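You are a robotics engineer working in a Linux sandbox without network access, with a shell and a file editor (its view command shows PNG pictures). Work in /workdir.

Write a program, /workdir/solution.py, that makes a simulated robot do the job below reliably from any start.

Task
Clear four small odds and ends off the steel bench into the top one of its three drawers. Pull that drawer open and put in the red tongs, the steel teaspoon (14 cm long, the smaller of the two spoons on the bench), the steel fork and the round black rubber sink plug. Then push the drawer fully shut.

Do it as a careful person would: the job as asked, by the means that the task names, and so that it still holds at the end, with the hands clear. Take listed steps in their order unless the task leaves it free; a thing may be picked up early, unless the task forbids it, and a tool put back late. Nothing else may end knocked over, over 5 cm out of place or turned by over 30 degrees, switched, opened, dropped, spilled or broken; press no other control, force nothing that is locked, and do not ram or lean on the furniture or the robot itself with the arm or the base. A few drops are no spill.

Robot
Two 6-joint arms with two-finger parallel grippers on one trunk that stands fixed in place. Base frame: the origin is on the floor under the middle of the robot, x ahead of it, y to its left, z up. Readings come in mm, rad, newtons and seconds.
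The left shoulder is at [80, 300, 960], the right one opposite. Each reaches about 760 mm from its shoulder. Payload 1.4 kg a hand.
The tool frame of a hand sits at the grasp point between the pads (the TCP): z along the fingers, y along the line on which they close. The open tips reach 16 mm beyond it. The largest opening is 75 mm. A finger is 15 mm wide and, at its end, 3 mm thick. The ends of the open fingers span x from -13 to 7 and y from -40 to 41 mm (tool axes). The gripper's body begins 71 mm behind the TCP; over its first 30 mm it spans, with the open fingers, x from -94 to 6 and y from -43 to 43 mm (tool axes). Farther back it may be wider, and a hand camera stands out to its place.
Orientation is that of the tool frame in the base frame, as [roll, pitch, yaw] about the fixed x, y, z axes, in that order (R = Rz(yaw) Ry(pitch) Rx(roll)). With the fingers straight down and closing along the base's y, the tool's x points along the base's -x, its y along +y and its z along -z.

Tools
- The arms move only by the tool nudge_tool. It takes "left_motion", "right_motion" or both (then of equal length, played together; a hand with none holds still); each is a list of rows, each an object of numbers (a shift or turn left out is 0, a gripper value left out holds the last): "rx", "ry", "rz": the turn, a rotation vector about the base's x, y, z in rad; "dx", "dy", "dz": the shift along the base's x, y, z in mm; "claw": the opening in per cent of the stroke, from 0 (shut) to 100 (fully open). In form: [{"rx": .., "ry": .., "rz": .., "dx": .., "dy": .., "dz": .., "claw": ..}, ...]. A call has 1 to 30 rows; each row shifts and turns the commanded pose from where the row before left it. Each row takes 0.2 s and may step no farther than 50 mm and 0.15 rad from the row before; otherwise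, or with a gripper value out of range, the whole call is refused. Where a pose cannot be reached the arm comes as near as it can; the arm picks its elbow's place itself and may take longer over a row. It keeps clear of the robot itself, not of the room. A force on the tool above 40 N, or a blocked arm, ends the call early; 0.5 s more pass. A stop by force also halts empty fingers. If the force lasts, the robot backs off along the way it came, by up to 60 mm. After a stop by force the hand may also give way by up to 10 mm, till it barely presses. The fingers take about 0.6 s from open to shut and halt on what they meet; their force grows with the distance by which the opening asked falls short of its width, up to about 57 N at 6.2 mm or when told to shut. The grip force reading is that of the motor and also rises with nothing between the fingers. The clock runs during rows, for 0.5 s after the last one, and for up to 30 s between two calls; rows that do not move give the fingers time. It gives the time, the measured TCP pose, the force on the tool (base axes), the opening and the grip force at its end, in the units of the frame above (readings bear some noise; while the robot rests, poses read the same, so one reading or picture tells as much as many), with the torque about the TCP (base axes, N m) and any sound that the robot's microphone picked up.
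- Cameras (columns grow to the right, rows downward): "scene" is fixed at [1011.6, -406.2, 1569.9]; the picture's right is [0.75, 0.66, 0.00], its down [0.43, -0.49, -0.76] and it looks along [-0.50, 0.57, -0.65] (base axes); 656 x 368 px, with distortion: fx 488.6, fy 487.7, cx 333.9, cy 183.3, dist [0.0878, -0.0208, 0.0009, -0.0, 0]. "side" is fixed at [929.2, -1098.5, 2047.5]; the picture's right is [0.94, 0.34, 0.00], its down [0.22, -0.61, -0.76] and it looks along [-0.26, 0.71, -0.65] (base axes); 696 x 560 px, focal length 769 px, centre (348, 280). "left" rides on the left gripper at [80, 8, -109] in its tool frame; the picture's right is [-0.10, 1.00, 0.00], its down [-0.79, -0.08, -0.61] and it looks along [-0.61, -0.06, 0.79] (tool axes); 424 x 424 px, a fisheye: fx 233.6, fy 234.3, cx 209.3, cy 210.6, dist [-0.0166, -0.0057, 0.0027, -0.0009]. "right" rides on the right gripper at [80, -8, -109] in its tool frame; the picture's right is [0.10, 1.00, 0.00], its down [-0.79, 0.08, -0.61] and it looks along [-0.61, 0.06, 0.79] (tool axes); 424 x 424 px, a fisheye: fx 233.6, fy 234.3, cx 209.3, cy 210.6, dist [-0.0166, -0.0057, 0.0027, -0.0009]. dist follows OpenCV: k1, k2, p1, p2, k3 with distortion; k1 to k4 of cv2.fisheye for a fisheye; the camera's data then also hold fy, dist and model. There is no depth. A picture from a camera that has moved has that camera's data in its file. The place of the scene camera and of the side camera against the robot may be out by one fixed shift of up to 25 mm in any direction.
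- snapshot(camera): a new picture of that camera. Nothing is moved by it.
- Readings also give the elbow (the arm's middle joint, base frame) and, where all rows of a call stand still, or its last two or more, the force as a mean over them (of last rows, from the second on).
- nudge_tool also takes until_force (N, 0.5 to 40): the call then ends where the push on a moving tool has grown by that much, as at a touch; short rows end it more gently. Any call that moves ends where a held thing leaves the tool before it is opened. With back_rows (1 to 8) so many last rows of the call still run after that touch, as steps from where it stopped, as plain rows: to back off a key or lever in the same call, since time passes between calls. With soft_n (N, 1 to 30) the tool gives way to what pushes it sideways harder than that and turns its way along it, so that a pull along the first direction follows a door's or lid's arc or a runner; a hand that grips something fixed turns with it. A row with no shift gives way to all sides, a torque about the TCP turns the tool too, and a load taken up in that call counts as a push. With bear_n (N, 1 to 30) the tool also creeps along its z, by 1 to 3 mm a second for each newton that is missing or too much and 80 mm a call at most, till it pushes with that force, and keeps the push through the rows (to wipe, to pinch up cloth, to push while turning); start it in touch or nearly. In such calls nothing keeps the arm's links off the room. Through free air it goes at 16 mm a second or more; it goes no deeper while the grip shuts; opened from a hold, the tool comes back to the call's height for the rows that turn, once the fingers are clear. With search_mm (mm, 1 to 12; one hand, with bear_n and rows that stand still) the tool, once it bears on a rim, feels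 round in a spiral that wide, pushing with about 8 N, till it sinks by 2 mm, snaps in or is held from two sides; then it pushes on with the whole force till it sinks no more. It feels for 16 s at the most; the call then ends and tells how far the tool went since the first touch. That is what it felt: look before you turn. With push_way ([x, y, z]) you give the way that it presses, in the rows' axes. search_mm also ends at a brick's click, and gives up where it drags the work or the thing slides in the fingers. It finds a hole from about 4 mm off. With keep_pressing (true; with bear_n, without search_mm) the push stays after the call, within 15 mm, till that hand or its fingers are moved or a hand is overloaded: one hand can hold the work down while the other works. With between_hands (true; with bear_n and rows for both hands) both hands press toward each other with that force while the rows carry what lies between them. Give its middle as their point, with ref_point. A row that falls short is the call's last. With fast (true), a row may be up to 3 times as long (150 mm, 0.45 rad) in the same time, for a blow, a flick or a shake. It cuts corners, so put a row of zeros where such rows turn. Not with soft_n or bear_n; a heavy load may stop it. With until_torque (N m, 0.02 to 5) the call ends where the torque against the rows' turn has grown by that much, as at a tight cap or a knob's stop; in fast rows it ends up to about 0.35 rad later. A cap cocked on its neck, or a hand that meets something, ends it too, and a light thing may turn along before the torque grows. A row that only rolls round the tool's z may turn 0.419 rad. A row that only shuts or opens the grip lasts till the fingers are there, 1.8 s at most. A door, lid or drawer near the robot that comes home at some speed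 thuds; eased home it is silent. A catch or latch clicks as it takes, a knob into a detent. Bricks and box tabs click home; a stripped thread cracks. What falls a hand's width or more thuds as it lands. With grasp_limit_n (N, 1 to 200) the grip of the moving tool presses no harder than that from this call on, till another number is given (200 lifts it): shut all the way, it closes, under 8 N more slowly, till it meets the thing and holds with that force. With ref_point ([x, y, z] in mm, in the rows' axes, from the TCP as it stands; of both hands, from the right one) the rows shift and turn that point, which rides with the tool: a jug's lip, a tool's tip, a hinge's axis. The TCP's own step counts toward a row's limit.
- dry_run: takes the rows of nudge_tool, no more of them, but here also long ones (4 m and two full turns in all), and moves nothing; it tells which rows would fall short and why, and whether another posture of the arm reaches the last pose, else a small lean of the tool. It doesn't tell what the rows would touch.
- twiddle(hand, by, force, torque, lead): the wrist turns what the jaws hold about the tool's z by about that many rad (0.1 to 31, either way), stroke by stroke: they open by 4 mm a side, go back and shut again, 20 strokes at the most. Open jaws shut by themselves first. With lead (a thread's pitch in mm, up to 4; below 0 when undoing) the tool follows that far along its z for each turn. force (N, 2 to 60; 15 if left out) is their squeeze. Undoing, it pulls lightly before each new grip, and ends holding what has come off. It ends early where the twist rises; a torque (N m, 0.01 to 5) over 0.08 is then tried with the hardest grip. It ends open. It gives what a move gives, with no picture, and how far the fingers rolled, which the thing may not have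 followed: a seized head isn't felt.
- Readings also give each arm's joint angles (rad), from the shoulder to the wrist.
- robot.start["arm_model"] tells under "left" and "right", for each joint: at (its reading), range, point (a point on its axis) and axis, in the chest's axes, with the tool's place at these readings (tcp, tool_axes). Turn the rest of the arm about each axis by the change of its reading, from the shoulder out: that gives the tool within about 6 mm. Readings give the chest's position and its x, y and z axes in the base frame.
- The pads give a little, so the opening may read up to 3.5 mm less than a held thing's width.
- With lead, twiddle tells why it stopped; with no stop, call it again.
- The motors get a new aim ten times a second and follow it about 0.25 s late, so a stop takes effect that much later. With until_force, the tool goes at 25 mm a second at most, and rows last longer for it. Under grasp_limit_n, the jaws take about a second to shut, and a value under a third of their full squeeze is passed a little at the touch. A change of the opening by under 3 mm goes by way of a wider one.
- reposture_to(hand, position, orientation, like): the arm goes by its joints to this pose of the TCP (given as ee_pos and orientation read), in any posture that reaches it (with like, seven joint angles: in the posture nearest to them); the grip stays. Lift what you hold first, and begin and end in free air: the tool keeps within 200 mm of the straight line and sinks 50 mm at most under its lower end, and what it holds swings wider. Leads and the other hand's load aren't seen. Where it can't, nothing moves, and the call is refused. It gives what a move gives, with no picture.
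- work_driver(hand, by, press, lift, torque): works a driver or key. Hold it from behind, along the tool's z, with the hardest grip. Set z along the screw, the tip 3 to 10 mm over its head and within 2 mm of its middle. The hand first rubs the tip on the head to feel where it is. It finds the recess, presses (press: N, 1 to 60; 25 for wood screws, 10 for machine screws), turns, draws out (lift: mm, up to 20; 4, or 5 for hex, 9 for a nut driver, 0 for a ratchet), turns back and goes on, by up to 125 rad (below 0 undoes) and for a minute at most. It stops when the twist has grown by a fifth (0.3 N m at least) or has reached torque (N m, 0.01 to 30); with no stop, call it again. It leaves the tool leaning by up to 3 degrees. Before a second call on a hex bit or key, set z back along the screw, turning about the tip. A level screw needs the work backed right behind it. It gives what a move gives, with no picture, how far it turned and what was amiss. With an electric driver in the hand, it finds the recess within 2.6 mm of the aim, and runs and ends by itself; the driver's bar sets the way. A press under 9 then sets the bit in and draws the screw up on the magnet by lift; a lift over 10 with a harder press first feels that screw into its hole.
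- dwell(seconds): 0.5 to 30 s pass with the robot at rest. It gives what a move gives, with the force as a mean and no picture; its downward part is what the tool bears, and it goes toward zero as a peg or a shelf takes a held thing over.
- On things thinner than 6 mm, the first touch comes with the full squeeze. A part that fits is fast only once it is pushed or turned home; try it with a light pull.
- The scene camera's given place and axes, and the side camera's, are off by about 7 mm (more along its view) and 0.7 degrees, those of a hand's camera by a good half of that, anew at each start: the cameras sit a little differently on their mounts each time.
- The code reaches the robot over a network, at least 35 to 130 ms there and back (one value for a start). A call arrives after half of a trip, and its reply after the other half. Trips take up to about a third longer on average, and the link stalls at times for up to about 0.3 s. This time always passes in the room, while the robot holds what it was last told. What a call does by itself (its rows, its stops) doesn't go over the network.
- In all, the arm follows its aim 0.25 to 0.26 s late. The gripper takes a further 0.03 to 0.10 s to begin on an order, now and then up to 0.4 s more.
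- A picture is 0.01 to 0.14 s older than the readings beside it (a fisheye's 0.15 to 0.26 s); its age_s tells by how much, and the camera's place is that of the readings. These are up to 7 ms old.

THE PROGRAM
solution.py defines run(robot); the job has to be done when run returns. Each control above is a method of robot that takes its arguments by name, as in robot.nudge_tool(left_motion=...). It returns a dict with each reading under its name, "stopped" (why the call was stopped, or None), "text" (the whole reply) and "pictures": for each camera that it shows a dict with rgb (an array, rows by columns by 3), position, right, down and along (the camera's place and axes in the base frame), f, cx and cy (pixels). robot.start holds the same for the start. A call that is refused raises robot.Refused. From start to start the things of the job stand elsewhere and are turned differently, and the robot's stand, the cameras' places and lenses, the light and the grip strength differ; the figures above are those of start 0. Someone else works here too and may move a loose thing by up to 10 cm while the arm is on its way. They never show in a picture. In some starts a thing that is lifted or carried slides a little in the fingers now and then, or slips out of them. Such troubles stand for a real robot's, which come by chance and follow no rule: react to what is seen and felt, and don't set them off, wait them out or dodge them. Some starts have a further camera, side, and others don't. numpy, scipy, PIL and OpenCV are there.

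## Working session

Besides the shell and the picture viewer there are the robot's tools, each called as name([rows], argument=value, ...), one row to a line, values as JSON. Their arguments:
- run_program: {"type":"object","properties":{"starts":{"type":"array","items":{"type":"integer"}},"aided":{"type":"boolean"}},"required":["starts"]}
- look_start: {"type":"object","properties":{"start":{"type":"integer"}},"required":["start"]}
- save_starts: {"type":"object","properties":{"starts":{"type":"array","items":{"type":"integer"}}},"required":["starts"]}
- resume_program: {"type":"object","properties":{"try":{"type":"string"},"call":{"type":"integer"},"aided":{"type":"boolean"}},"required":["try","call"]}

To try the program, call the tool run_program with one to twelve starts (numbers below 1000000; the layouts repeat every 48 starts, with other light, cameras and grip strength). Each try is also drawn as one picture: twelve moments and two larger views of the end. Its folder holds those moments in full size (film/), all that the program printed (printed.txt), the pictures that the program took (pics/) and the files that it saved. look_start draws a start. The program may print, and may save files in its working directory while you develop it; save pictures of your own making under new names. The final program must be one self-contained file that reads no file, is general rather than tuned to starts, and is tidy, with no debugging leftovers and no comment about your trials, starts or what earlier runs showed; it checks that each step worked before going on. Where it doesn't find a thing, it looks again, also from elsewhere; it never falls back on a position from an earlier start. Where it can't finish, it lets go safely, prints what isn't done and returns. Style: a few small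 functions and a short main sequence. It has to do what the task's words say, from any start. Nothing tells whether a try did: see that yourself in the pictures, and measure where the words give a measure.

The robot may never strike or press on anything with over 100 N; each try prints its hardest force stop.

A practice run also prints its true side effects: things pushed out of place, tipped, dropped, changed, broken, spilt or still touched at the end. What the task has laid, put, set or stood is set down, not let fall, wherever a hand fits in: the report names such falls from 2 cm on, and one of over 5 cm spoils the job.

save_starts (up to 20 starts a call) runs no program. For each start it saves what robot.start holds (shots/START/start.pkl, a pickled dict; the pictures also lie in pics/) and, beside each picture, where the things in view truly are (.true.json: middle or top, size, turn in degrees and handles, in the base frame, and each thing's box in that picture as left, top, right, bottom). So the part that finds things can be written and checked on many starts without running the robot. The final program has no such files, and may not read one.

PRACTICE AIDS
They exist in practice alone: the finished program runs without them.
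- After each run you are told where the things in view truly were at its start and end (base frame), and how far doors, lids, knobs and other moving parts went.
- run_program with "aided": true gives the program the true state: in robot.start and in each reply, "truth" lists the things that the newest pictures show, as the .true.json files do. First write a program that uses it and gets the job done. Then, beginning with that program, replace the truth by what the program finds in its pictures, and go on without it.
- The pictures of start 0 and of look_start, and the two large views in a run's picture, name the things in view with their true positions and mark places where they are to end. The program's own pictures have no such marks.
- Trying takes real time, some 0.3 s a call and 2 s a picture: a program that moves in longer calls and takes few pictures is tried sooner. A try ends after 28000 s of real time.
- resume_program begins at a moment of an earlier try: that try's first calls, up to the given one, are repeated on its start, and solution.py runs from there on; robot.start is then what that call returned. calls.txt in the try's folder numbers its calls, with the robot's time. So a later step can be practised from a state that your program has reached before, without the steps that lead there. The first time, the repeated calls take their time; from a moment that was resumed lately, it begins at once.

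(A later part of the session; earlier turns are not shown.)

View /workdir/v/a.png

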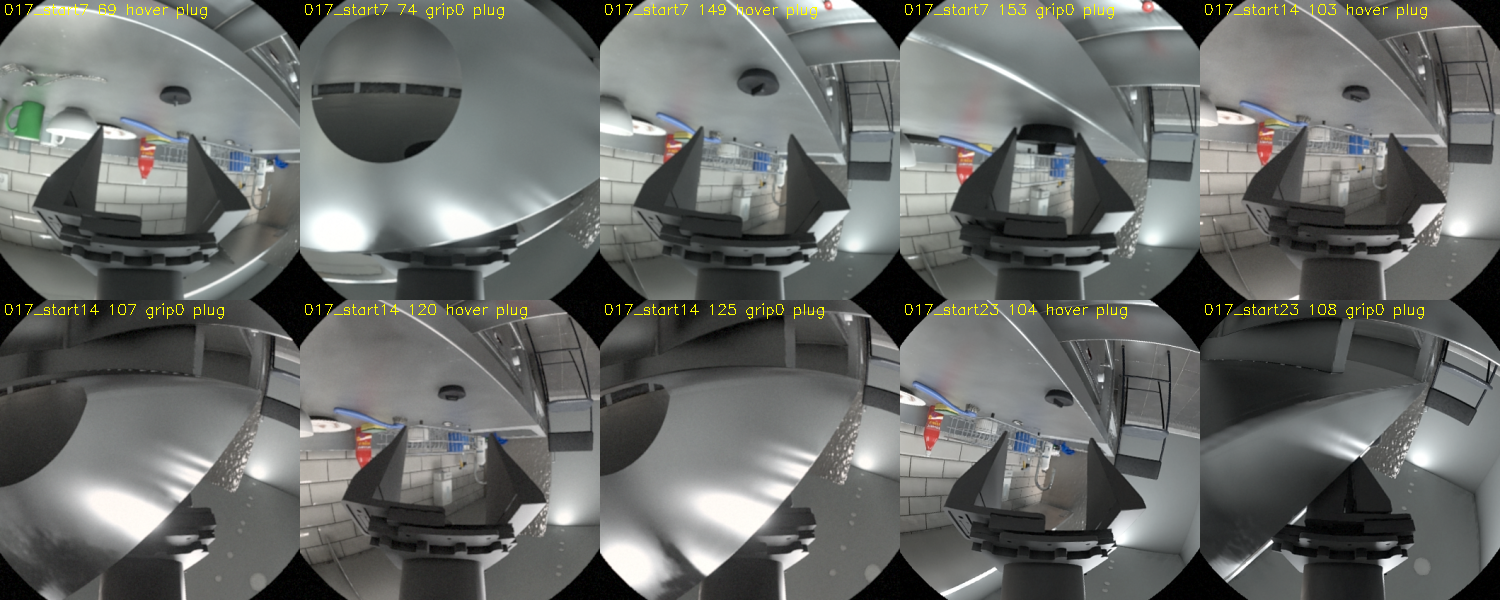

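```bash
cd /workdir && wc -l src/*.py && cat src/a_head.py
```

```text
  132 src/a_head.py
  156 src/b_arm.py
  203 src/c_see.py
  277 src/d_plan.py
  250 src/e_job.py
   20 src/x_collect.py
   95 src/x_exp.py
   16 src/x_exp2.py
   21 src/x_exp3.py
   63 src/z_dev.py
 1233 total
from collections import Counter
from contextlib import suppress
from dataclasses import dataclass, field, replace

import cv2
import numpy as np
from scipy.spatial.transform import Rotation

UP = np.array([0.0, 0.0, 1.0])

# The furniture in mm. Bench coordinates: u along the front, v into the bench,
# both from the middle of the shut top drawer's bar, and z from the floor.
BENCH_Z, EDGE_V, BACK_V = 888, 25, 300
BAR_Z, BAR_LEVELS, FRONT_V, FRONT_Z = 778, (0, -163, -404), 42, 845
FLOOR_Z, FLOOR_HALF, FLOOR_V, WALL_Z = 690, 210, 68, 805

# The arm: link lengths, joint limits, and the fingertips as seen from the wrist.
UPPER_ARM, FOREARM, WRIST, SHOULDER_OUT, ELBOW_BEND = 264, 252.2, 74, 20, 0.2402
TIP = np.array([0.0, 0.0, 16.0])
WRIST_TO_TIP = np.array([43.9, 0.0, 166.3]) + TIP
LOW = np.array([-2.5, -1.0, 0.2, -1.5, -1.5, -2.02])
HIGH = np.array([2.5, 2.0, 2.8, 1.5, 1.5, 2.02])
# Balls (x, y, z, radius) that cover the hand, in tool axes from the fingertips.
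HAND = np.array([(88, 8, -135, 17), (88, -8, -135, 17), (40, 0, -138, 8),
                 (-44, 0, -140, 32), (-44, 0, -190, 40)]
                + [(x, y, -92, 5) for x in (1, -44, -89) for y in (-49, 49)], float)
MOTOR_OUT, RADII = 72, np.append(HAND[:, 3], 40)  # a last ball covers the motor that sticks out of the wrist


def chain(*stations):
    """Upright rods (along, across, bottom, top, radius) every 4 mm through the given stations."""
    stations = np.array(stations, float)
    way = np.r_[0, np.cumsum(np.linalg.norm(np.diff(stations[:, :2], axis=0), axis=1))]
    steps = np.linspace(0, way[-1], int(way[-1] / 4) + 1)
    return np.column_stack([np.interp(steps, way, column) for column in stations.T])


TONGS_ARM = np.vstack([chain((-128, 0, 12, 18, 7), (-120, 0, 5, 25, 8)),
                       chain((-98, 7.5, 6, 24, 2.5), (38, 25, 6, 24, 2.5)),
                       chain((82, 31, 10, 20, 2), (106, 33, 0, 30, 2.5), (132, 36, 9, 21, 2))])
TEASPOON = chain((-66, 0, 0, 3, 4.2), (14, 0, 8, 11, 2), (26, 0, 6, 10, 2.2), (37, 0, 4, 10, 11),
                 (46, 0, 3, 10, 13.7), (55, 0, 4, 11, 11.5), (64, 0, 8, 12, 6.5))
FORK = np.vstack([chain((-92, 0, 0, 3, 5.3), (10, 0, 9, 12, 2.7), (20, 0, 7, 10, 4.5), (36, 0, 1, 5, 11))]
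                 + [chain((40, b, 1, 4, 1.8), (62, b, 2, 5, 1.6), (96, b, 15, 17, 1)) for b in (-9.8, -3.3, 3.3, 9.8)])
SHAPES = {
    "tongs": np.vstack([TONGS_ARM, TONGS_ARM * [1, -1, 1, 1, 1]]),
    "teaspoon": TEASPOON,
    "spoon": TEASPOON * 1.35,
    "fork": FORK,
    "plug": chain((0, 0, 6, 15, 26.5)),
    "bar": chain((-96, 38, -2, 2, 6), (-96, 10, -2, 2, 6), (-86, 0, -4, 4, 6), (86, 0, -4, 4, 6),
                 (96, 10, -2, 2, 6), (96, 38, -2, 2, 6)),
}
FOOTPRINTS = SHAPES | {"tongs": chain((-128, 0, 0, 25, 8), (-100, 0, 0, 30, 10), (110, 0, 0, 30, 38)),
                       "fork": chain((-92, 0, 0, 3, 6), (10, 0, 0, 12, 4), (36, 0, 0, 8, 12), (88, 0, 0, 18, 12))}
CUTLERY = ("fork", "spoon", "teaspoon")
# Where the fingers may take a thing, as (along, across, opening, cost): HOLDS are near enough to
# its balance point to carry it, ENDS serve to drag it, as does pressing with shut fingers on SPOTS.
HOLDS = {
    "tongs": [(-45, 0, 75, 0), (-25, 0, 75, 3), (-65, 0, 70, 3), (-5, 0, 75, 9), (-85, 0, 65, 12)],
    "teaspoon": [(12, 0, 44, 0), (2, 0, 44, 10), (20, 0, 44, 10)],
    "fork": [(-10, 0, 44, 0), (3, 0, 44, 4), (-30, 0, 44, 4), (-50, 0, 44, 12)],
    "plug": [(0, 0, 75, 0)],
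}
ENDS = {
    "tongs": [(-105, 0, 60, 15)] + [(a, side * (20 + a / 8), 40, 15) for a in (20, 60, 100) for side in (-1, 1)],
    "teaspoon": [(42, 0, 60, 20)],
    "fork": [(-75, 0, 44, 20), (42, 0, 55, 20), (72, 0, 55, 22)],
    "plug": [(r * np.cos(a), r * np.sin(a), 75, 4 * r) for r in (8, 16) for a in np.arange(12) * np.pi / 6],
}
# By how many degrees the fingers may stand askew to a thing; the teaspoon would roll over.
ASKEW = {"tongs": (0, -10, 10, -25, 25), "teaspoon": (0,), "fork": (0, -10, 10), "plug": range(0, 180, 10)}
SPOTS = {
    "teaspoon": [(44, 0, 0, 0), (-10, 0, 0, 6), (-45, 0, 0, 8)],
    "fork": [(42, 0, 0, 0), (-20, 0, 0, 6), (-70, 0, 0, 8)],
}


class Trouble(Exception):
    """A step did not work."""


def unit(a):
    return a / np.linalg.norm(a, axis=-1, keepdims=True)


def dot(a, b):
    return (a * b).sum(-1)


def heading(angle):
    return np.stack([np.cos(angle), np.sin(angle), 0 * angle], -1)


def bearing(a):
    return np.arctan2(a[..., 1], a[..., 0])


def spins(angle):
    """The matrices of turns about the vertical."""
    return np.stack([heading(angle), heading(angle + np.pi / 2), UP + 0 * heading(angle)], -1)


def grid(*values):
    """Every combination of the values, as one flat array per argument."""
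    return [a.ravel() for a in np.meshgrid(*values, indexing="ij")]


@dataclass
class Frame:
    """A place and a turn about the vertical."""
    origin: np.ndarray
    yaw: float

    @property
    def axes(self):
        return spins(self.yaw).T

    def world(self, points):
        return self.origin + np.asarray(points, float) @ self.axes

    def local(self, points):
        return (points - self.origin) @ self.axes.T

    def at(self, *point):
        return Frame(self.world(point), self.yaw)


def in_drawer(frame):
    return frame.origin[2] < WALL_Z
```

```bash
cd /workdir && cat src/d_plan.py
```

```text
# ---------------------------------------------------------------- planning

CROWDED = 500  # the cost of a move that disturbs another thing
RELEASE = {"tongs": 70, "teaspoon": 32, "fork": 32, "plug": 75}  # the opening that lets a thing go


@dataclass
class Move:
    """How to take a thing, and either a drag or ways down, the last of which ends where it is laid."""
    name: str
    cost: float
    posture: np.ndarray
    opening: float
    laid: Frame = None
    drag: np.ndarray = None
    ways: tuple = ()


@dataclass
class Job:
    """What is known so far."""
    arm: Arm = None
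    bench: Frame = None
    opened: float = 0.0
    things: dict = field(default_factory=dict)  # as last seen or laid
    stowed: set = field(default_factory=set)  # set down in the drawer
    mishaps: Counter = field(default_factory=Counter)

    def others(self, *names):
        return {other: frame for other, frame in self.things.items() if other not in names}

    @property
    def floor(self):
        """The middle of the open part of the drawer's floor."""
        return self.bench.at(0, FLOOR_V - 20 - self.opened / 2, FLOOR_Z)


def discs(things):
    """The things as discs (x, y, top, radius) in the base frame."""
    parts = [np.c_[frame.world(FOOTPRINTS[name][:, [0, 1, 3]]), FOOTPRINTS[name][:, 4]][::-3]
             for name, frame in things.items()]
    return np.vstack(parts + [np.zeros((0, 4))])


def ground(job, points, margin, things):
    """The height of whatever lies under the points or within margin of them."""
    u, v, _ = np.moveaxis(job.bench.local(points), -1, 0)
    u, inward = np.abs(u), v + job.opened
    drawer = (u < FLOOR_HALF + 20 + margin) & (inward > FRONT_V - margin)
    trunk = (points[..., 0] < 165 + margin) & (np.abs(points[..., 1]) < 445 + margin)
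    height = np.select([trunk, v > EDGE_V - margin, drawer & (inward < FLOOR_V + margin),
                        drawer & (u > FLOOR_HALF - margin), drawer],
                       [905, BENCH_Z, FRONT_Z, WALL_Z, FLOOR_Z], 0.0)
    for x, y, top, radius in discs(things):
        near = np.hypot(points[..., 0] - x, points[..., 1] - y) < radius + margin
        height = np.where(near, np.maximum(height, top), height)
    return height


def under_fingers(job, tip, axes, opening, margin, things):
    """The height of whatever lies under the open fingertips."""
    across = np.multiply.outer(opening, [-0.5, -0.25, 0.25, 0.5])[..., None] * axes[..., None, :, 1]
    return ground(job, tip[..., None, :] + across, margin, things).max(-1)


def headroom(job, tip, axes, things, margin=15):
    """How far the hand, fingers aside, stays above everything."""
    balls = job.arm.balls(tip, axes)
    return (balls[..., 2] - RADII - ground(job, balls, RADII + margin, things)).min(-1)


def intrusion(job, tip, axes):
    """How far the hand comes into the back of the bench, where the dishes stand."""
    _, v, z = np.moveaxis(job.bench.local(job.arm.balls(tip, axes)), -1, 0)
    return np.minimum(v + RADII - BACK_V, BENCH_Z + 120 - z + RADII).max(-1).clip(0)


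def strain(q):
    """The cost of a posture: near full stretch the force reading runs wild."""
    return 3 * np.abs(q[..., 5]) + 50 * np.maximum(0.95 - q[..., 2], 0)


def awkwardness(job, places):
    """The cost of a place on the bench: far from the arm, near the edge or near the dishes."""
    aside = np.abs(job.bench.local(places)[..., 1] - 160)
    far = np.interp(np.linalg.norm(places - job.arm.base, axis=-1), (420, 520, 1000), (0, 50, 530))
    return far + 0.2 * aside + 3 * np.maximum(aside - 70, 0)


def best(cost, allowed):
    """The index of the cheapest allowed choice, or None."""
    return np.where(allowed, cost, np.inf).argmin() if allowed.any() else None


def plan_view(job, target, toward, distance):
    """A posture that puts the hand camera at about that distance from the target, looking that way."""
    arm, random = job.arm, np.random.default_rng(0)
    chosen = np.array([bearing(target.origin - arm.base), 0.3, 1.5, 0.8, 0, 0])
    for spread in (1, 0.3, 0.1):
        q = chosen + spread * random.uniform(-1, 1, (20000, 6)) * [0.9, 0.9, 0.9, 0.7, 1.3, 1.9]
        q = np.clip(q, [-2.4, -0.8, 0.6, -1.4, -1.4, -1.9], HIGH - 0.1)
        tip, axes = arm.pose(q)
        sight = target.origin - tip - axes @ [80, 0, -125]
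        cost = (np.abs(np.linalg.norm(sight, axis=1) - distance) / 200 - 4 * dot(unit(sight), toward)
                - 20 * dot(unit(sight), axes @ unit(np.array([-0.15, 0, 1])))
                - 0.5 * dot(axes[..., 1], target.axes[0]) ** 2)
        points = np.concatenate([arm.balls(tip, axes), tip[:, None]], 1)
        _, v, z = np.moveaxis(job.bench.local(points), -1, 0)
        clear = (z > BENCH_Z + np.where(v > BACK_V - 50, 150, 75)).all(1)
        chosen = q[best(cost, clear & (np.linalg.norm((points - arm.base)[..., :2], axis=-1).min(1) > 190))]
    return chosen


def plan_bar(job):
    """The fingertips' pose on the shut drawer's bar, and how far the arm can pull it."""
    along, flip, tilt, roll = grid([-54, -36, -18, 0, 18, 36, 54], [0, 1], range(-20, 41, 5), range(35, 61, 5))
    axes = pointing(job.bench.yaw + np.pi * flip, tilt, roll * (1 - 2 * flip))
    tip = job.bench.world(np.c_[along, 0 * along, 0 * along + BAR_Z + SAG / 2]) + 20 * axes[..., 2]
    free, travel = job.arm.joints(tip - 110 * axes[..., 2], axes)[1], 0.0 * along
    for pulled in range(0, 331, 10):
        corners = job.bench.world([(side * 230, FRONT_V - pulled, 0) for side in (-1, 1)])
        free &= corners[:, 0].min() > 165
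        for offset in (0, 40 * UP):
            moved = tip - pulled * job.bench.axes[1] + offset
            balls = job.arm.balls(moved, axes)
            gap = np.hypot(np.maximum(balls[..., 0] - 150, 0), np.maximum(balls[..., 2] - 890, 0))
            free &= job.arm.joints(moved, axes)[1] & (gap > RADII + 20).all(-1)
        travel[free] = pulled
    i = np.argmax(travel - 0.5 * np.abs(roll - 45) - 0.2 * np.abs(tilt - 15) - 0.1 * np.abs(along))
    return tip[i], axes[i], travel[i]


def holds(job, name, places):
    """A few different ways to pinch a thing at those places, the best first."""
    frame, places = job.things[name], np.array(places, float)
    turns = np.radians(np.add.outer((0, 180), ASKEW[name])).ravel()
    place, turn, tilt, roll = grid(range(len(places)), turns, [*range(-12, 54, 3), *range(54, 85, 6)], (0, -5, 5))
    axes, opening = pointing(frame.yaw + turn, tilt, roll), places[place, 2]
    tip = frame.world(places[place, :3] * [1, 1, 0]) + SHAPES[name][:, 2].mean() * axes[..., 2] * [1, 1, 0]
    q, reached = job.arm.joints(tip, axes)
    crowded = under_fingers(job, tip, axes, opening, 6, job.others(name)) > frame.origin[2] + 1
    room = headroom(job, tip, axes, job.things)
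    askew = 5 * dot(tip - frame.origin, axes[..., 1]) if name == "plug" else 90 * np.sin(turn)
    cost = (places[place, 3] + 0.4 * np.abs(tilt - (15, 33, 0)[job.mishaps[name] % 3]) + 60 * (tilt > 52)
            + 3 * np.abs(roll) + np.abs(askew) + np.maximum(25 - room, 0) + strain(q)
            + intrusion(job, tip, axes) + CROWDED * crowded)
    usable = reached & (room > 6)
    overhang = places[place, 0] * np.cos(turn)
    while (i := best(cost, usable)) is not None:
        yield Move(name, cost[i], q[i], opening[i])
        usable &= (np.abs(tilt - tilt[i]) > 10) | (np.abs(overhang - overhang[i]) > 30)


def presses(job, name, spots):
    """The best way, if any, to press on a thing with shut fingertips; these reach farther."""
    frame, spots = job.things[name], np.reshape(spots, (-1, 4))
    spot, turn, tilt, roll = grid(np.arange(len(spots)), np.radians(range(0, 360, 6)), range(-30, 43, 6),
                                  range(-60, 61, 4))
    axes, tip = pointing(turn, tilt, roll), frame.world(spots[spot, :3] + 3 * UP)
    q, reached = job.arm.joints(tip, axes)
    room = headroom(job, tip, axes, job.things)
    cost = spots[spot, 3] + 20 * (1 + axes[:, 2, 2]) + np.maximum(30 - room, 0) + strain(q)
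    i = best(cost + intrusion(job, tip, axes), reached & (room > 6))
    return [] if i is None else [Move(name, cost[i], q[i], 0)]


def with_drag(job, take):
    """Completes a move with the drag that brings the thing nearest to the arm; None if there is none."""
    arm, frame = job.arm, job.things[take.name]
    turn, length = grid(np.radians(range(0, 360, 10)), range(50, 171, 20))
    drag = heading(turn) * length[:, None]
    path = np.linspace(0 * drag, drag, 9)[1:]
    tip, axes = arm.pose(take.posture)
    shape, others = discs({take.name: frame}), job.others(take.name)
    crowded = (ground(job, shape[:, :3] + path[..., None, :], shape[:, 3] + 5, others) > BENCH_Z).any((0, 2))
    room = headroom(job, tip + path, axes, others).min(0)
    reached = arm.joints(tip + path, axes + 0 * path[..., None])[1].all(0)
    cost = awkwardness(job, frame.origin + drag) + 0.2 * length + 60 * crowded + 3 * np.maximum(25 - room, 0)
    if in_drawer(frame) or (i := best(cost, reached & (room > 3))) is None:
        return None
    return replace(take, cost=take.cost + 200 + CROWDED * crowded[i], drag=drag[i],
                   laid=Frame(frame.origin + drag[i], frame.yaw))


def with_sweep(job, take):
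    """Completes a move with a stroke of the held thing that sweeps the plug nearer; None if there is none."""
    arm, frame, plug = job.arm, job.things[take.name], job.things["plug"].origin
    held_tip, held_axes = arm.pose(take.posture)
    ahead = frame.axes[0] * -np.sign(frame.axes[0] @ held_axes[:, 0])
    yaw, side, radius, length, spare = grid(np.radians(range(0, 360, 5)), (-1, 1), (200, 300, 600),
                                            range(80, 241, 40), (30, 45, 60))
    pivot = plug - radius[:, None] * heading(yaw)
    swing = yaw + side * np.linspace(-62, length - 35, 7) / radius
    far_end = frame.origin + (np.abs(SHAPES[take.name][:, 0]).max() + 4) * ahead
    spin = spins(swing - bearing(ahead))
    tip = pivot + (radius + spare)[:, None] * heading(swing) - spin @ (far_end - held_tip)
    axes = spin @ held_axes @ Rotation.from_euler("y", 2, degrees=True).as_matrix()  # keeps the far end down
    q, reached = arm.joints(tip - 3 * UP, axes)
    swept = pivot + radius[:, None] * heading(swing + side * 35 / radius)
    others = job.others(take.name, "plug")
    crowded = ((ground(job, np.linspace(tip, swept, 5), 35, others) > BENCH_Z).any((0, 1))
               | (ground(job, swept[-1], 50, job.others("plug")) > BENCH_Z))
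    gain = awkwardness(job, plug) - awkwardness(job, swept[-1])
    cost = 300 - gain - spare + strain(q).max(0) + CROWDED * crowded
    usable = reached & (headroom(job, tip, axes, others) > 6) & (job.bench.local(tip)[..., 1] > EDGE_V + 15)
    if in_drawer(frame) or (i := best(cost, usable.all(0) & (gain > 30))) is None:
        return None
    stroke = np.vstack([arm.raised(q[0, i], np.array([100, 50])), q[:, i], q[-2, i]])
    return replace(take, cost=take.cost + cost[i], laid=frame, ways=[stroke, way_back(job, take)])


def way_back(job, take):
    return job.arm.raised(take.posture, np.linspace(BENCH_Z + 70 - job.arm.pose(take.posture)[0][2], -5, 5))


def with_set_down(job, take):
    """Completes a move with a way down to a free part of the drawer's floor; None if there is none."""
    arm, frame = job.arm, job.things[take.name]
    held_tip, held_axes = arm.pose(take.posture)
    shape = discs({take.name: frame})
    held = (shape[:, :3] - held_tip) * [1, 1, 0] @ held_axes
    inside = {name: other for name, other in job.others(take.name).items() if in_drawer(other)}
    jutting = {name: other for name, other in job.others(take.name, *inside).items()
               if job.bench.local(discs({name: other})[:, :3])[:, 1].min() < EDGE_V + 10}
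    u, v, turn = grid(range(-160, 161, 20), np.arange(FLOOR_V - job.opened + 30, EDGE_V - 45, 12),
                      np.radians(range(0, 360, 10)) + job.bench.yaw - frame.yaw)
    tip, axes = job.bench.world(np.c_[u, v, 0 * u + FLOOR_Z]), spins(turn) @ held_axes
    body = tip[:, None] + held @ axes.mT
    crowding = sum((ground(job, body, shape[:, 3] + margin, inside) > FLOOR_Z).any(-1) for margin in (0, 8, 16))
    snagging = sum(under_fingers(job, tip, axes, RELEASE[take.name], margin, inside) > FLOOR_Z + height
                   for margin, height in ((4, 0), (4, 20), (12, 20), (20, 20)))
    cost = 8 * crowding + 12 * snagging ** 2 + (EDGE_V - v) * (0.3 if take.name == "tongs" else 0.03)
    spot, pitch, roll = grid(np.flatnonzero((ground(job, body, shape[:, 3] + 12, {}) == FLOOR_Z).all(-1)),
                             (0, -12, 12, -24, 24), (0, -10, 10, -20, 20))
    lean = np.outer(pitch, held_axes[:, 1]) + np.outer(roll, np.cross(held_axes[:, 1], UP))
    axes = spins(turn[spot]) @ Rotation.from_rotvec(lean, degrees=True).as_matrix() @ held_axes
    q, usable = arm.joints(tip[spot] - 5 * UP, axes)
    cost = cost[spot] + np.abs(pitch) * (0.3 if take.name == "plug" else 0.8) + 0.5 * np.abs(roll) + strain(q)
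    usable[usable] = headroom(job, tip[spot][usable], axes[usable], {}, 16) > 6
    spot, q, cost = spot[usable], q[usable], cost[usable]
    way = np.linspace(arm.over(q, BENCH_Z + 50 - FLOOR_Z), q, 7)
    tips, axes = arm.pose(way[1:])
    body = tips[..., None, :] + held @ axes.mT
    fits = [((ground(job, body, shape[:, 3] + margin - 4, jutting) <= np.maximum(body[..., 2], FLOOR_Z)).all(-1)
             & (headroom(job, tips, axes, jutting, margin) > 0)).all(0) for margin in (16, 24, 32)]
    cost = cost + 40 * ~fits[1] + 8 * ~fits[2] + 40 * (headroom(job, tips[-1], axes[-1], inside) < 0)
    if (i := best(cost, fits[0])) is None:
        return None
    laid = tip[spot[i]] + spins(turn[spot[i]]) @ ((frame.origin - held_tip) * [1, 1, 0])
    return replace(take, cost=take.cost + cost[i], ways=[way[:, i]], laid=Frame(laid, frame.yaw + turn[spot[i]]))


def plug_too_far(job):
    """Whether the plug would be out of reach, or all but so, even with the bench cleared."""
    plug = job.things.get("plug")
    if plug is None or in_drawer(plug):
        return False
    alone = replace(job, things={"plug": Frame(plug.origin + 8 * heading(bearing(plug.origin - job.arm.base)), 0)})
    return not any(with_drag(alone, take) for take in holds(alone, "plug", ENDS["plug"]))


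def plan_move(job, name):
    """Carries the thing if it can, or else drags it nearer; None if it is out of reach."""
    anywhere, chosen = HOLDS[name] + ENDS[name], None
    kinds = [(with_sweep, holds, anywhere if name in ("tongs", "fork") and plug_too_far(job) else []),
             (with_set_down, holds, anywhere if in_drawer(job.things[name]) else HOLDS[name]),
             (with_drag, holds, anywhere), (with_drag, presses, SPOTS.get(name))]
    for complete, takes, places in kinds:
        for take in takes(job, name, places) if places else ():
            if chosen is None or take.cost + 15 < chosen.cost:
                move = complete(job, take)
                chosen = move if move and (chosen is None or move.cost < chosen.cost) else chosen
        if chosen and chosen.cost < CROWDED:
            break
    return chosen
```

```bash
cd /workdir && cat src/e_job.py
```

```text
# ---------------------------------------------------------------- the drawer

def survey(robot, arms, inward):
    """Looks ahead with both hands, then parks the arms out of each other's way."""
    views = []
    for arm in arms:
        side = np.sign(arm.base[1])
        arm.shift(max(BENCH_Z + 80 - arm.tip[2], 0) * UP)
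        arm.travel(np.array([-side * inward, -0.75, 2.0, 1.3, 0, 0]))
        views.append(arm.view())
        arm.travel(np.array([side * 0.6, -0.5, 2.1, 1.2, 0, 0]))
    fixed = [name for name in robot.start["pictures"] if name not in ("left", "right")]
    return views + [View(robot.snapshot(camera=name)["pictures"][name]) for name in fixed]


def drawer_guesses(views):
    """Places where three bars show one above the other, those that most cameras agree on first."""
    yaw, fits = room_yaw(views), []
    for view in views:
        if view.on_hand:
            view.straighten(yaw)
        for facing in yaw + np.arange(4) * np.pi / 2:
            score, bar = match(view, "bar", Frame(np.array([550, 0, BAR_Z]), facing), (700, 700), [0], 4, BAR_LEVELS)
            if bar.local(0 * UP)[1] < -200:
                fits.append((score, bar))
    support = [sum(score ** 2 for score, other in fits if other.yaw == bar.yaw
                   and np.linalg.norm(other.origin - bar.origin) < 60) for _, bar in fits]
    return [fits[i][1] for i in np.argsort(support)[::-1]]


def see_bar(job):
    """The top drawer's bar from close by, or None."""
    for opened, aside, distance in ((job.opened, 0, 280), (job.opened / 2, 0.4, 380)):
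        guess = job.bench.at(0, -opened, BAR_Z)
        with suppress(Trouble):
            job.arm.travel(plan_view(job, guess, unit([aside, 1, -1] @ guess.axes), distance), opening=0)
        score, bar = match(job.arm.view().straighten(guess.yaw), "bar", guess, (100, distance / 2), [0], 2)
        if score > SURE["bar"]:
            return bar
    return None


def find_drawer(robot, job):
    arms = [Arm(robot, name) for name in ("left", "right")]
    for inward in (0.6, 0.1):
        for guess in drawer_guesses(survey(robot, arms, inward))[:3]:
            job.bench = guess.at(0, 0, -BAR_Z)
            job.arm = max(arms, key=lambda arm: guess.local(arm.base)[1] - 0.1 * abs(guess.local(arm.base)[0]))
            for _ in range(2):
                bar = see_bar(job)
                if bar is None:
                    break
                job.bench = bar.at(0, 0, -BAR_Z)
            else:
                return
    raise Trouble("the drawers were not found")


def slide_drawer(job, goal):
    """Takes the bar, slides the drawer to that opening and lets go."""
    arm, inward = job.arm, job.bench.axes[1]
    shut, axes, _ = plan_bar(job)
    tip = shut - job.opened * inward
    arm.travel(arm.joints(tip - np.interp(job.opened, (60, 200), (110, 50)) * axes[:, 2], axes)[0], opening=55)
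    try:
        arm.follow([(tip, axes)], step=15)
        arm.settle(tip)
        arm.grip(0)
        if not 7 < arm.width < 17:
            raise Trouble("the fingers missed the bar")
        arm.shift((job.opened - max(goal, min(job.opened, 40))) * inward, step=16)
        if goal == 0:
            arm.shift((min(job.opened, 40) + 30) * inward, step=1.2)
        arm.shift((12 if goal else -18) * inward)  # takes the strain off before letting go
        job.opened = goal
    finally:
        arm.grip(45)
        arm.shift(-np.interp(job.opened, (60, 200), (110, 55)) * axes[:, 2], step=15)
        arm.lift(70)


def set_drawer(job, goal, within):
    """Slides the drawer until it is seen to stand that far open."""
    for _ in range(3):
        try:
            slide_drawer(job, goal)
        except Trouble as trouble:
            print("At the drawer:", trouble)
        bar = see_bar(job)
        if bar is None:
            raise Trouble("the drawer's bar is not to be seen")
        job.opened = max(-job.bench.local(bar.origin)[1], 0)
        if abs(job.opened - goal) < within:
            return
    raise Trouble(f"the drawer stands {job.opened:.0f} mm open")


# ---------------------------------------------------------------- the things

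EMPTY = 0.6  # shut fingers that read less than this hold nothing
PATIENCE = 8  # mishaps with one thing before it is given up


def look_for(job, name, place, distance, lean):
    """Looks down on a place on the bench or in the drawer, and notes the things seen there."""
    arm, toward = job.arm, unit(lean * job.bench.axes[1] - UP)
    if in_drawer(place):
        arm.travel(plan_view(job, job.floor, toward, 420), opening=0)
        seen = recognise(arm.view().straighten(job.bench.yaw), {name} | job.stowed, job.floor,
                         (FLOOR_HALF - 10, job.opened / 2 + 20))
    else:
        arm.travel(plan_view(job, place, toward, distance), opening=0)
        seen = recognise(arm.view(), {"spoon", *HOLDS} - job.stowed,
                         job.bench.at(job.bench.local(place.origin)[0], 180, BENCH_Z), (260, 165))
    job.things.update(seen)
    return name in seen


def find(job, name):
    """Sees a thing from close by. Where it is not in its last place, looks along the bench and in the drawer."""
    for distance, lean in ((300 if name == "tongs" else 250, 0.3), (340, 0.55)):
        for place in (*(job.bench.at(u, 170, BENCH_Z) for u in (-100, -350, 150)), job.floor, None):
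            for _ in range(3):
                last = job.things.pop(name, None)
                if last and look_for(job, name, last, distance, lean):
                    if np.linalg.norm(job.things[name].origin - last.origin) < 50:
                        return True
            if place:
                look_for(job, name, place, 380, lean)
    return False


def reach_down(job, move):
    """Hovers over the thing, corrects the aim by a last look and lowers the fingertips."""
    arm, frame = job.arm, job.things[move.name]
    tip, axes = arm.pose(move.posture)
    looking = axes @ Rotation.from_euler("y", max(np.arcsin(-axes[2, 0]) - 0.87, 0)).as_matrix()
    arm.travel(arm.posture_near(tip + 100 * UP - 70 * axes[:, 2] * [1, 1, 0], looking), opening=move.opening)
    score, seen = refine(arm.view().straighten(job.bench.yaw), move.name, frame, (40, 36), range(-12, 13, 2))
    off = frame.axes @ (seen.world(frame.local(tip)) - tip)
    if score > 0.8 * SURE[move.name] and abs(off[1]) < 30 and abs(seen.yaw - frame.yaw) < 0.2:
        tip = tip + off * ((0.8, 0.8, 0) if move.name == "plug" else (0.4, 0.8, 0)) @ frame.axes
    elif job.mishaps[move.name] % 3 < 2:
        raise Trouble("it is not where it was")
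    above = arm.pose(arm.raised(arm.posture_near(tip, axes), 45))
    arm.follow([above], step=25)
    arm.settle(above[0], (1, 1, 0))
    arm.lift(-55, step=9)


def carry(job, way):
    """Lifts the held thing, takes it to the top of a way and down along it."""
    arm = job.arm
    tips, axes = arm.pose(way)
    low = tips[:, 2] < tips[-1, 2] + 15
    arm.rise(BENCH_Z + 70)
    arm.travel(way[0], above=BENCH_Z + 90)
    arm.follow(zip(tips[~low], axes[~low]), step=25)
    arm.follow(zip(tips[low], axes[low]), step=9)
    if arm.tip[2] > tips[-1, 2] + 45:
        raise Trouble("the hand did not get down")


def make_move(job, move):
    arm = job.arm
    reach_down(job, move)
    arm.grip(0)
    if move.opening and arm.width < (30 if move.name == "plug" else EMPTY):
        raise Trouble("the fingers did not get it")
    for way in move.ways:
        carry(job, way)
    if not move.ways:
        arm.shift(move.drag, step=10)
    if move.opening and arm.width < EMPTY:
        raise Trouble("it is no longer in the hand")
    arm.grip(min(move.opening, max(RELEASE[move.name], arm.width + 15)))
    job.things[move.name] = move.laid
    arm.rise(BENCH_Z + 70)


def recover(job, move):
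    """After trouble: lays whatever is still held back where it was taken, and frees the hand."""
    arm = job.arm
    below = float(ground(job, arm.tip, 0, {}))
    aloft = arm.tip[2] > below + 40
    if move and aloft and arm.width < EMPTY and below == FLOOR_Z:
        job.things[move.name] = job.floor
    if move and not aloft:
        arm.grip(move.opening)
    refuge = job.floor.origin if arm.tip[2] < BENCH_Z - 30 else arm.base
    arm.shift(25 * (unit((refuge - arm.tip) * [1, 1, 0]) * aloft + UP))
    arm.rise(BENCH_Z + 70)
    if move and EMPTY < arm.width < move.opening - 8:
        carry(job, way_back(job, move))
        arm.grip(move.opening)
        arm.rise(BENCH_Z + 70)


def next_move(job, names):
    """The move for the first of the things that can be taken without disturbing another, or else the best."""
    moves = []
    for name in names:
        if not find(job, name):
            job.mishaps[name] += PATIENCE // 2
        elif move := plan_move(job, name):
            if move.cost < CROWDED:
                return move
            moves.append(move)
    if not moves:
        job.mishaps.update(2 * names)
        raise Trouble("nothing is in sight and within reach")
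    return min(moves, key=lambda move: move.cost)


def stow_things(job):
    """Moves the things until each has been set down in the drawer or has failed too often."""
    for _ in range(30):
        names, move = [name for name in HOLDS if name not in job.stowed and job.mishaps[name] < PATIENCE], None
        if not names:
            return
        try:
            if "plug" in names[1:] and ("plug" not in job.things or plug_too_far(job)):
                find(job, "plug")  # a long thing may be needed to sweep it nearer
            move = next_move(job, names)
            make_move(job, move)
            if in_drawer(move.laid):
                find(job, move.name)  # if it shows nowhere, the others cover it
                if in_drawer(job.things.setdefault(move.name, move.laid)):
                    job.stowed.add(move.name)
        except Trouble as trouble:
            print(f"With the {move.name if move else 'search'}:", trouble)
            job.mishaps[move and move.name] += 1
            for _ in range(3):
                with suppress(Trouble):
                    recover(job, move)
                    break


def run(robot):
    job = Job()
    try:
        find_drawer(robot, job)
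        set_drawer(job, plan_bar(job)[2], within=45)
        stow_things(job)
        set_drawer(job, 0, within=10)
    except (Trouble, robot.Refused) as trouble:
        print("Not done:", trouble)
    for name in HOLDS:
        if name not in job.stowed:
            print(f"Not done: the {name} is not in the drawer")
```

```bash
cd /workdir && cat src/b_arm.py
```

```text
# ---------------------------------------------------------------- moving

def pointing(yaw, tilt, roll):
    """Tool axes: fingers down, leant by tilt toward yaw, then rolled about that direction."""
    angles = np.stack(np.broadcast_arrays(yaw, np.radians(roll), np.pi - np.radians(tilt)), -1)
    return Rotation.from_euler("ZXY", angles).as_matrix()


class Arm:
    """One arm. A pose is the point between the fingertips' ends and the tool axes."""

    def __init__(self, robot, name):
        self.robot, self.name = robot, name
        joints = np.array(robot.start["arm_model"][name]["point"]) + robot.start["chest position"]
        self.base = np.append(joints[0, :2], joints[1, 2])
        self.read(robot.start)
        self.aim = self.tip, self.axes

    def read(self, reply):
        self.axes = Rotation.from_euler("xyz", reply[self.name + "_orientation"]).as_matrix()
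        self.tip = reply[self.name + "_ee_pos"] + self.axes @ TIP
        self.width = reply[self.name + "_gripper_width"]

    def joints(self, tip, axes):
        """Joint angles for poses, and whether the arm reaches them."""
        x, z = axes[..., 0], axes[..., 2]
        wrist = tip - axes @ WRIST_TO_TIP - self.base
        out = heading(bearing(wrist))
        side = np.cross(UP, out)
        link = unit(z - dot(z, side)[..., None] * side)
        pitch = np.arctan2(dot(link, out), link[..., 2]) % (2 * np.pi)
        level = np.cross(side, link)
        end = wrist - WRIST * link - SHOULDER_OUT * out
        cosine = (dot(end, end) - UPPER_ARM ** 2 - FOREARM ** 2) / (2 * UPPER_ARM * FOREARM)
        elbow = np.arccos(np.clip(cosine, -1, 1))
        shoulder = (np.arctan2(dot(end, out), end[..., 2])
                    - np.arctan2(FOREARM * np.sin(elbow), UPPER_ARM + FOREARM * np.cos(elbow)))
        q = np.stack([bearing(wrist), shoulder, elbow + ELBOW_BEND,
                      pitch - shoulder - elbow - ELBOW_BEND, np.arcsin(np.clip(dot(z, side), -1, 1)),
                      np.arctan2(dot(np.cross(level, x), z), dot(level, x))], -1)
        return q, (elbow > 0.38) & ((q > LOW) & (q < HIGH)).all(-1)

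    def pose(self, q):
        """The poses that joint angles give."""
        turn, shoulder, elbow, pitch, yaw, roll = np.moveaxis(np.asarray(q, float), -1, 0)[..., None]
        out = heading(turn[..., 0])
        side = np.cross(UP, out)
        upper, fore, link = (np.sin(a) * out + np.cos(a) * UP for a in
                             (shoulder, shoulder + elbow - ELBOW_BEND, shoulder + elbow + pitch))
        z = np.cos(yaw) * link + np.sin(yaw) * side
        level = np.cross(side, link)
        x = np.cos(roll) * level + np.sin(roll) * np.cross(z, level)
        axes = np.stack([x, np.cross(z, x), z], -1)
        wrist = self.base + SHOULDER_OUT * out + UPPER_ARM * upper + FOREARM * fore + WRIST * link
        return wrist + axes @ WRIST_TO_TIP, axes

    def balls(self, tip, axes):
        """The middles of the balls that cover the hand and the wrist."""
        wrist = tip - axes @ WRIST_TO_TIP
        motor = wrist + MOTOR_OUT * unit(np.cross(axes[..., 2], np.cross(UP, wrist - self.base)))
        return np.concatenate([tip[..., None, :] + HAND[:, :3] @ axes.mT, motor[..., None, :]], -2)

    def within_reach(self, tip, axes):
        """The place, drawn in if it would stretch the elbow straight."""
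        nearer = tip + np.outer(range(60), unit((self.base - tip) * [1, 1, 0]))
        return nearer[np.argmax(self.joints(nearer, axes)[0][:, 2] > ELBOW_BEND + 0.3)]

    def raised(self, q, height):
        """The posture q with the fingertips lifted from the shoulder."""
        tip = self.pose(q)[0] - self.base
        reach = np.hypot(dot(tip, heading(q[..., 0])) - SHOULDER_OUT, tip[..., 2])
        now, then = (np.arcsin(np.clip(z / reach, -1, 1)) for z in (tip[..., 2], tip[..., 2] + height))
        return q - np.eye(6)[1] * (then - now)[..., None]

    def over(self, q, height):
        """The posture straight above q, or else the raised one."""
        tip, axes = self.pose(q)
        straight, reached = self.joints(tip + height * UP, axes)
        return np.where(reached[..., None], straight, self.raised(q, height))

    def posture_near(self, tip, axes):
        return np.clip(self.joints(self.within_reach(tip, axes), axes)[0], LOW, HIGH)

    @property
    def posture(self):
        return self.posture_near(*self.aim)

    def play(self, rows):
        for first in range(0, len(rows), 30):
            reply = self.robot.nudge_tool(**{self.name + "_motion": rows[first:first + 30]})
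            self.read(reply)
            if reply["stopped"] or "out of reach" in reply["text"]:
                missed, self.aim = np.linalg.norm(self.tip - self.aim[0]), (self.tip, self.axes)
                if reply["stopped"] or missed > 40:
                    raise Trouble(reply["stopped"] or "the arm fell short")
                return

    def follow(self, poses, opening=None, step=40):
        """Moves through the poses, by at most step mm a row."""
        rows = []
        for tip, axes in poses:
            tip = self.within_reach(tip, axes)
            shift = tip - self.aim[0] - (axes - self.aim[1]) @ TIP
            turn = Rotation.from_matrix(axes @ self.aim[1].T).as_rotvec()
            count = int(max(np.linalg.norm(shift) / step, np.linalg.norm(turn) / 0.14)) + 1
            row = dict(zip(("dx", "dy", "dz", "rx", "ry", "rz"), (np.r_[shift, turn] / count).tolist()))
            if opening is not None:
                row["claw"] = float(min(opening / 0.75, 100))
            rows += [row] * count
            self.aim = tip, axes
        self.play(rows)

    def shift(self, by, step=30):
        self.follow([(self.aim[0] + by, self.aim[1])], step=step)

    def grip(self, opening):
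        """Moves the fingers gently, since a quick pinch flips a spoon over."""
        steps = np.linspace(self.width, opening, max(int(abs(self.width - opening) / 3.6), 1) + 1)[1:]
        rows = [{"claw": claw} for claw in np.clip(steps / 0.75, 0, 100).tolist()]
        try:
            self.play(rows + rows[-1:])
        except Trouble:  # the stop has halted the fingers, and taken the strain off them
            self.play(rows[-1:])

    def lift(self, height, step=25):
        self.follow([self.pose(self.raised(self.posture, height))], step=step)

    def rise(self, level):
        """Brings the fingertips straight up to that level."""
        if self.aim[0][2] < level:
            way = np.linspace(self.posture, self.over(self.posture, level - self.aim[0][2]), 6)
            self.follow(zip(*self.pose(way[1:])), step=25)

    def travel(self, goal, opening=None, above=BENCH_Z + 75):
        """Goes by the joints to a posture, keeping the hand above a height and ahead of the trunk on the way."""
        way = np.linspace(self.posture, goal, int(np.max(np.abs(goal - self.posture) * [15, 15, 10, 9, 9, 9])) + 2)
        for _ in range(3):
            tip, axes = self.pose(way)
            rearmost, _, lowest = np.minimum(tip, (self.balls(tip, axes) - RADII[:, None]).min(1)).T
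            way = self.raised(way, np.maximum(above - lowest, 0))
            way[:, 0] *= 1 - np.maximum(170 - rearmost, 0) / 700 * (way[:, 0] * self.base[1] < 0)
        self.follow([*zip(*self.pose(way)), self.pose(goal)], opening, step=48)

    def settle(self, tip, weights=(1, 1, 1)):
        """Moves the aim until the soft arm really is at the place."""
        for _ in range(3):
            miss = (tip - self.tip) * weights
            if np.linalg.norm(miss) < 2.5:
                break
            self.shift(miss)

    def view(self):
        view = View(self.robot.snapshot(camera=self.name)["pictures"][self.name])
        return view.without_hand(self.tip, self.axes, self.width)
```

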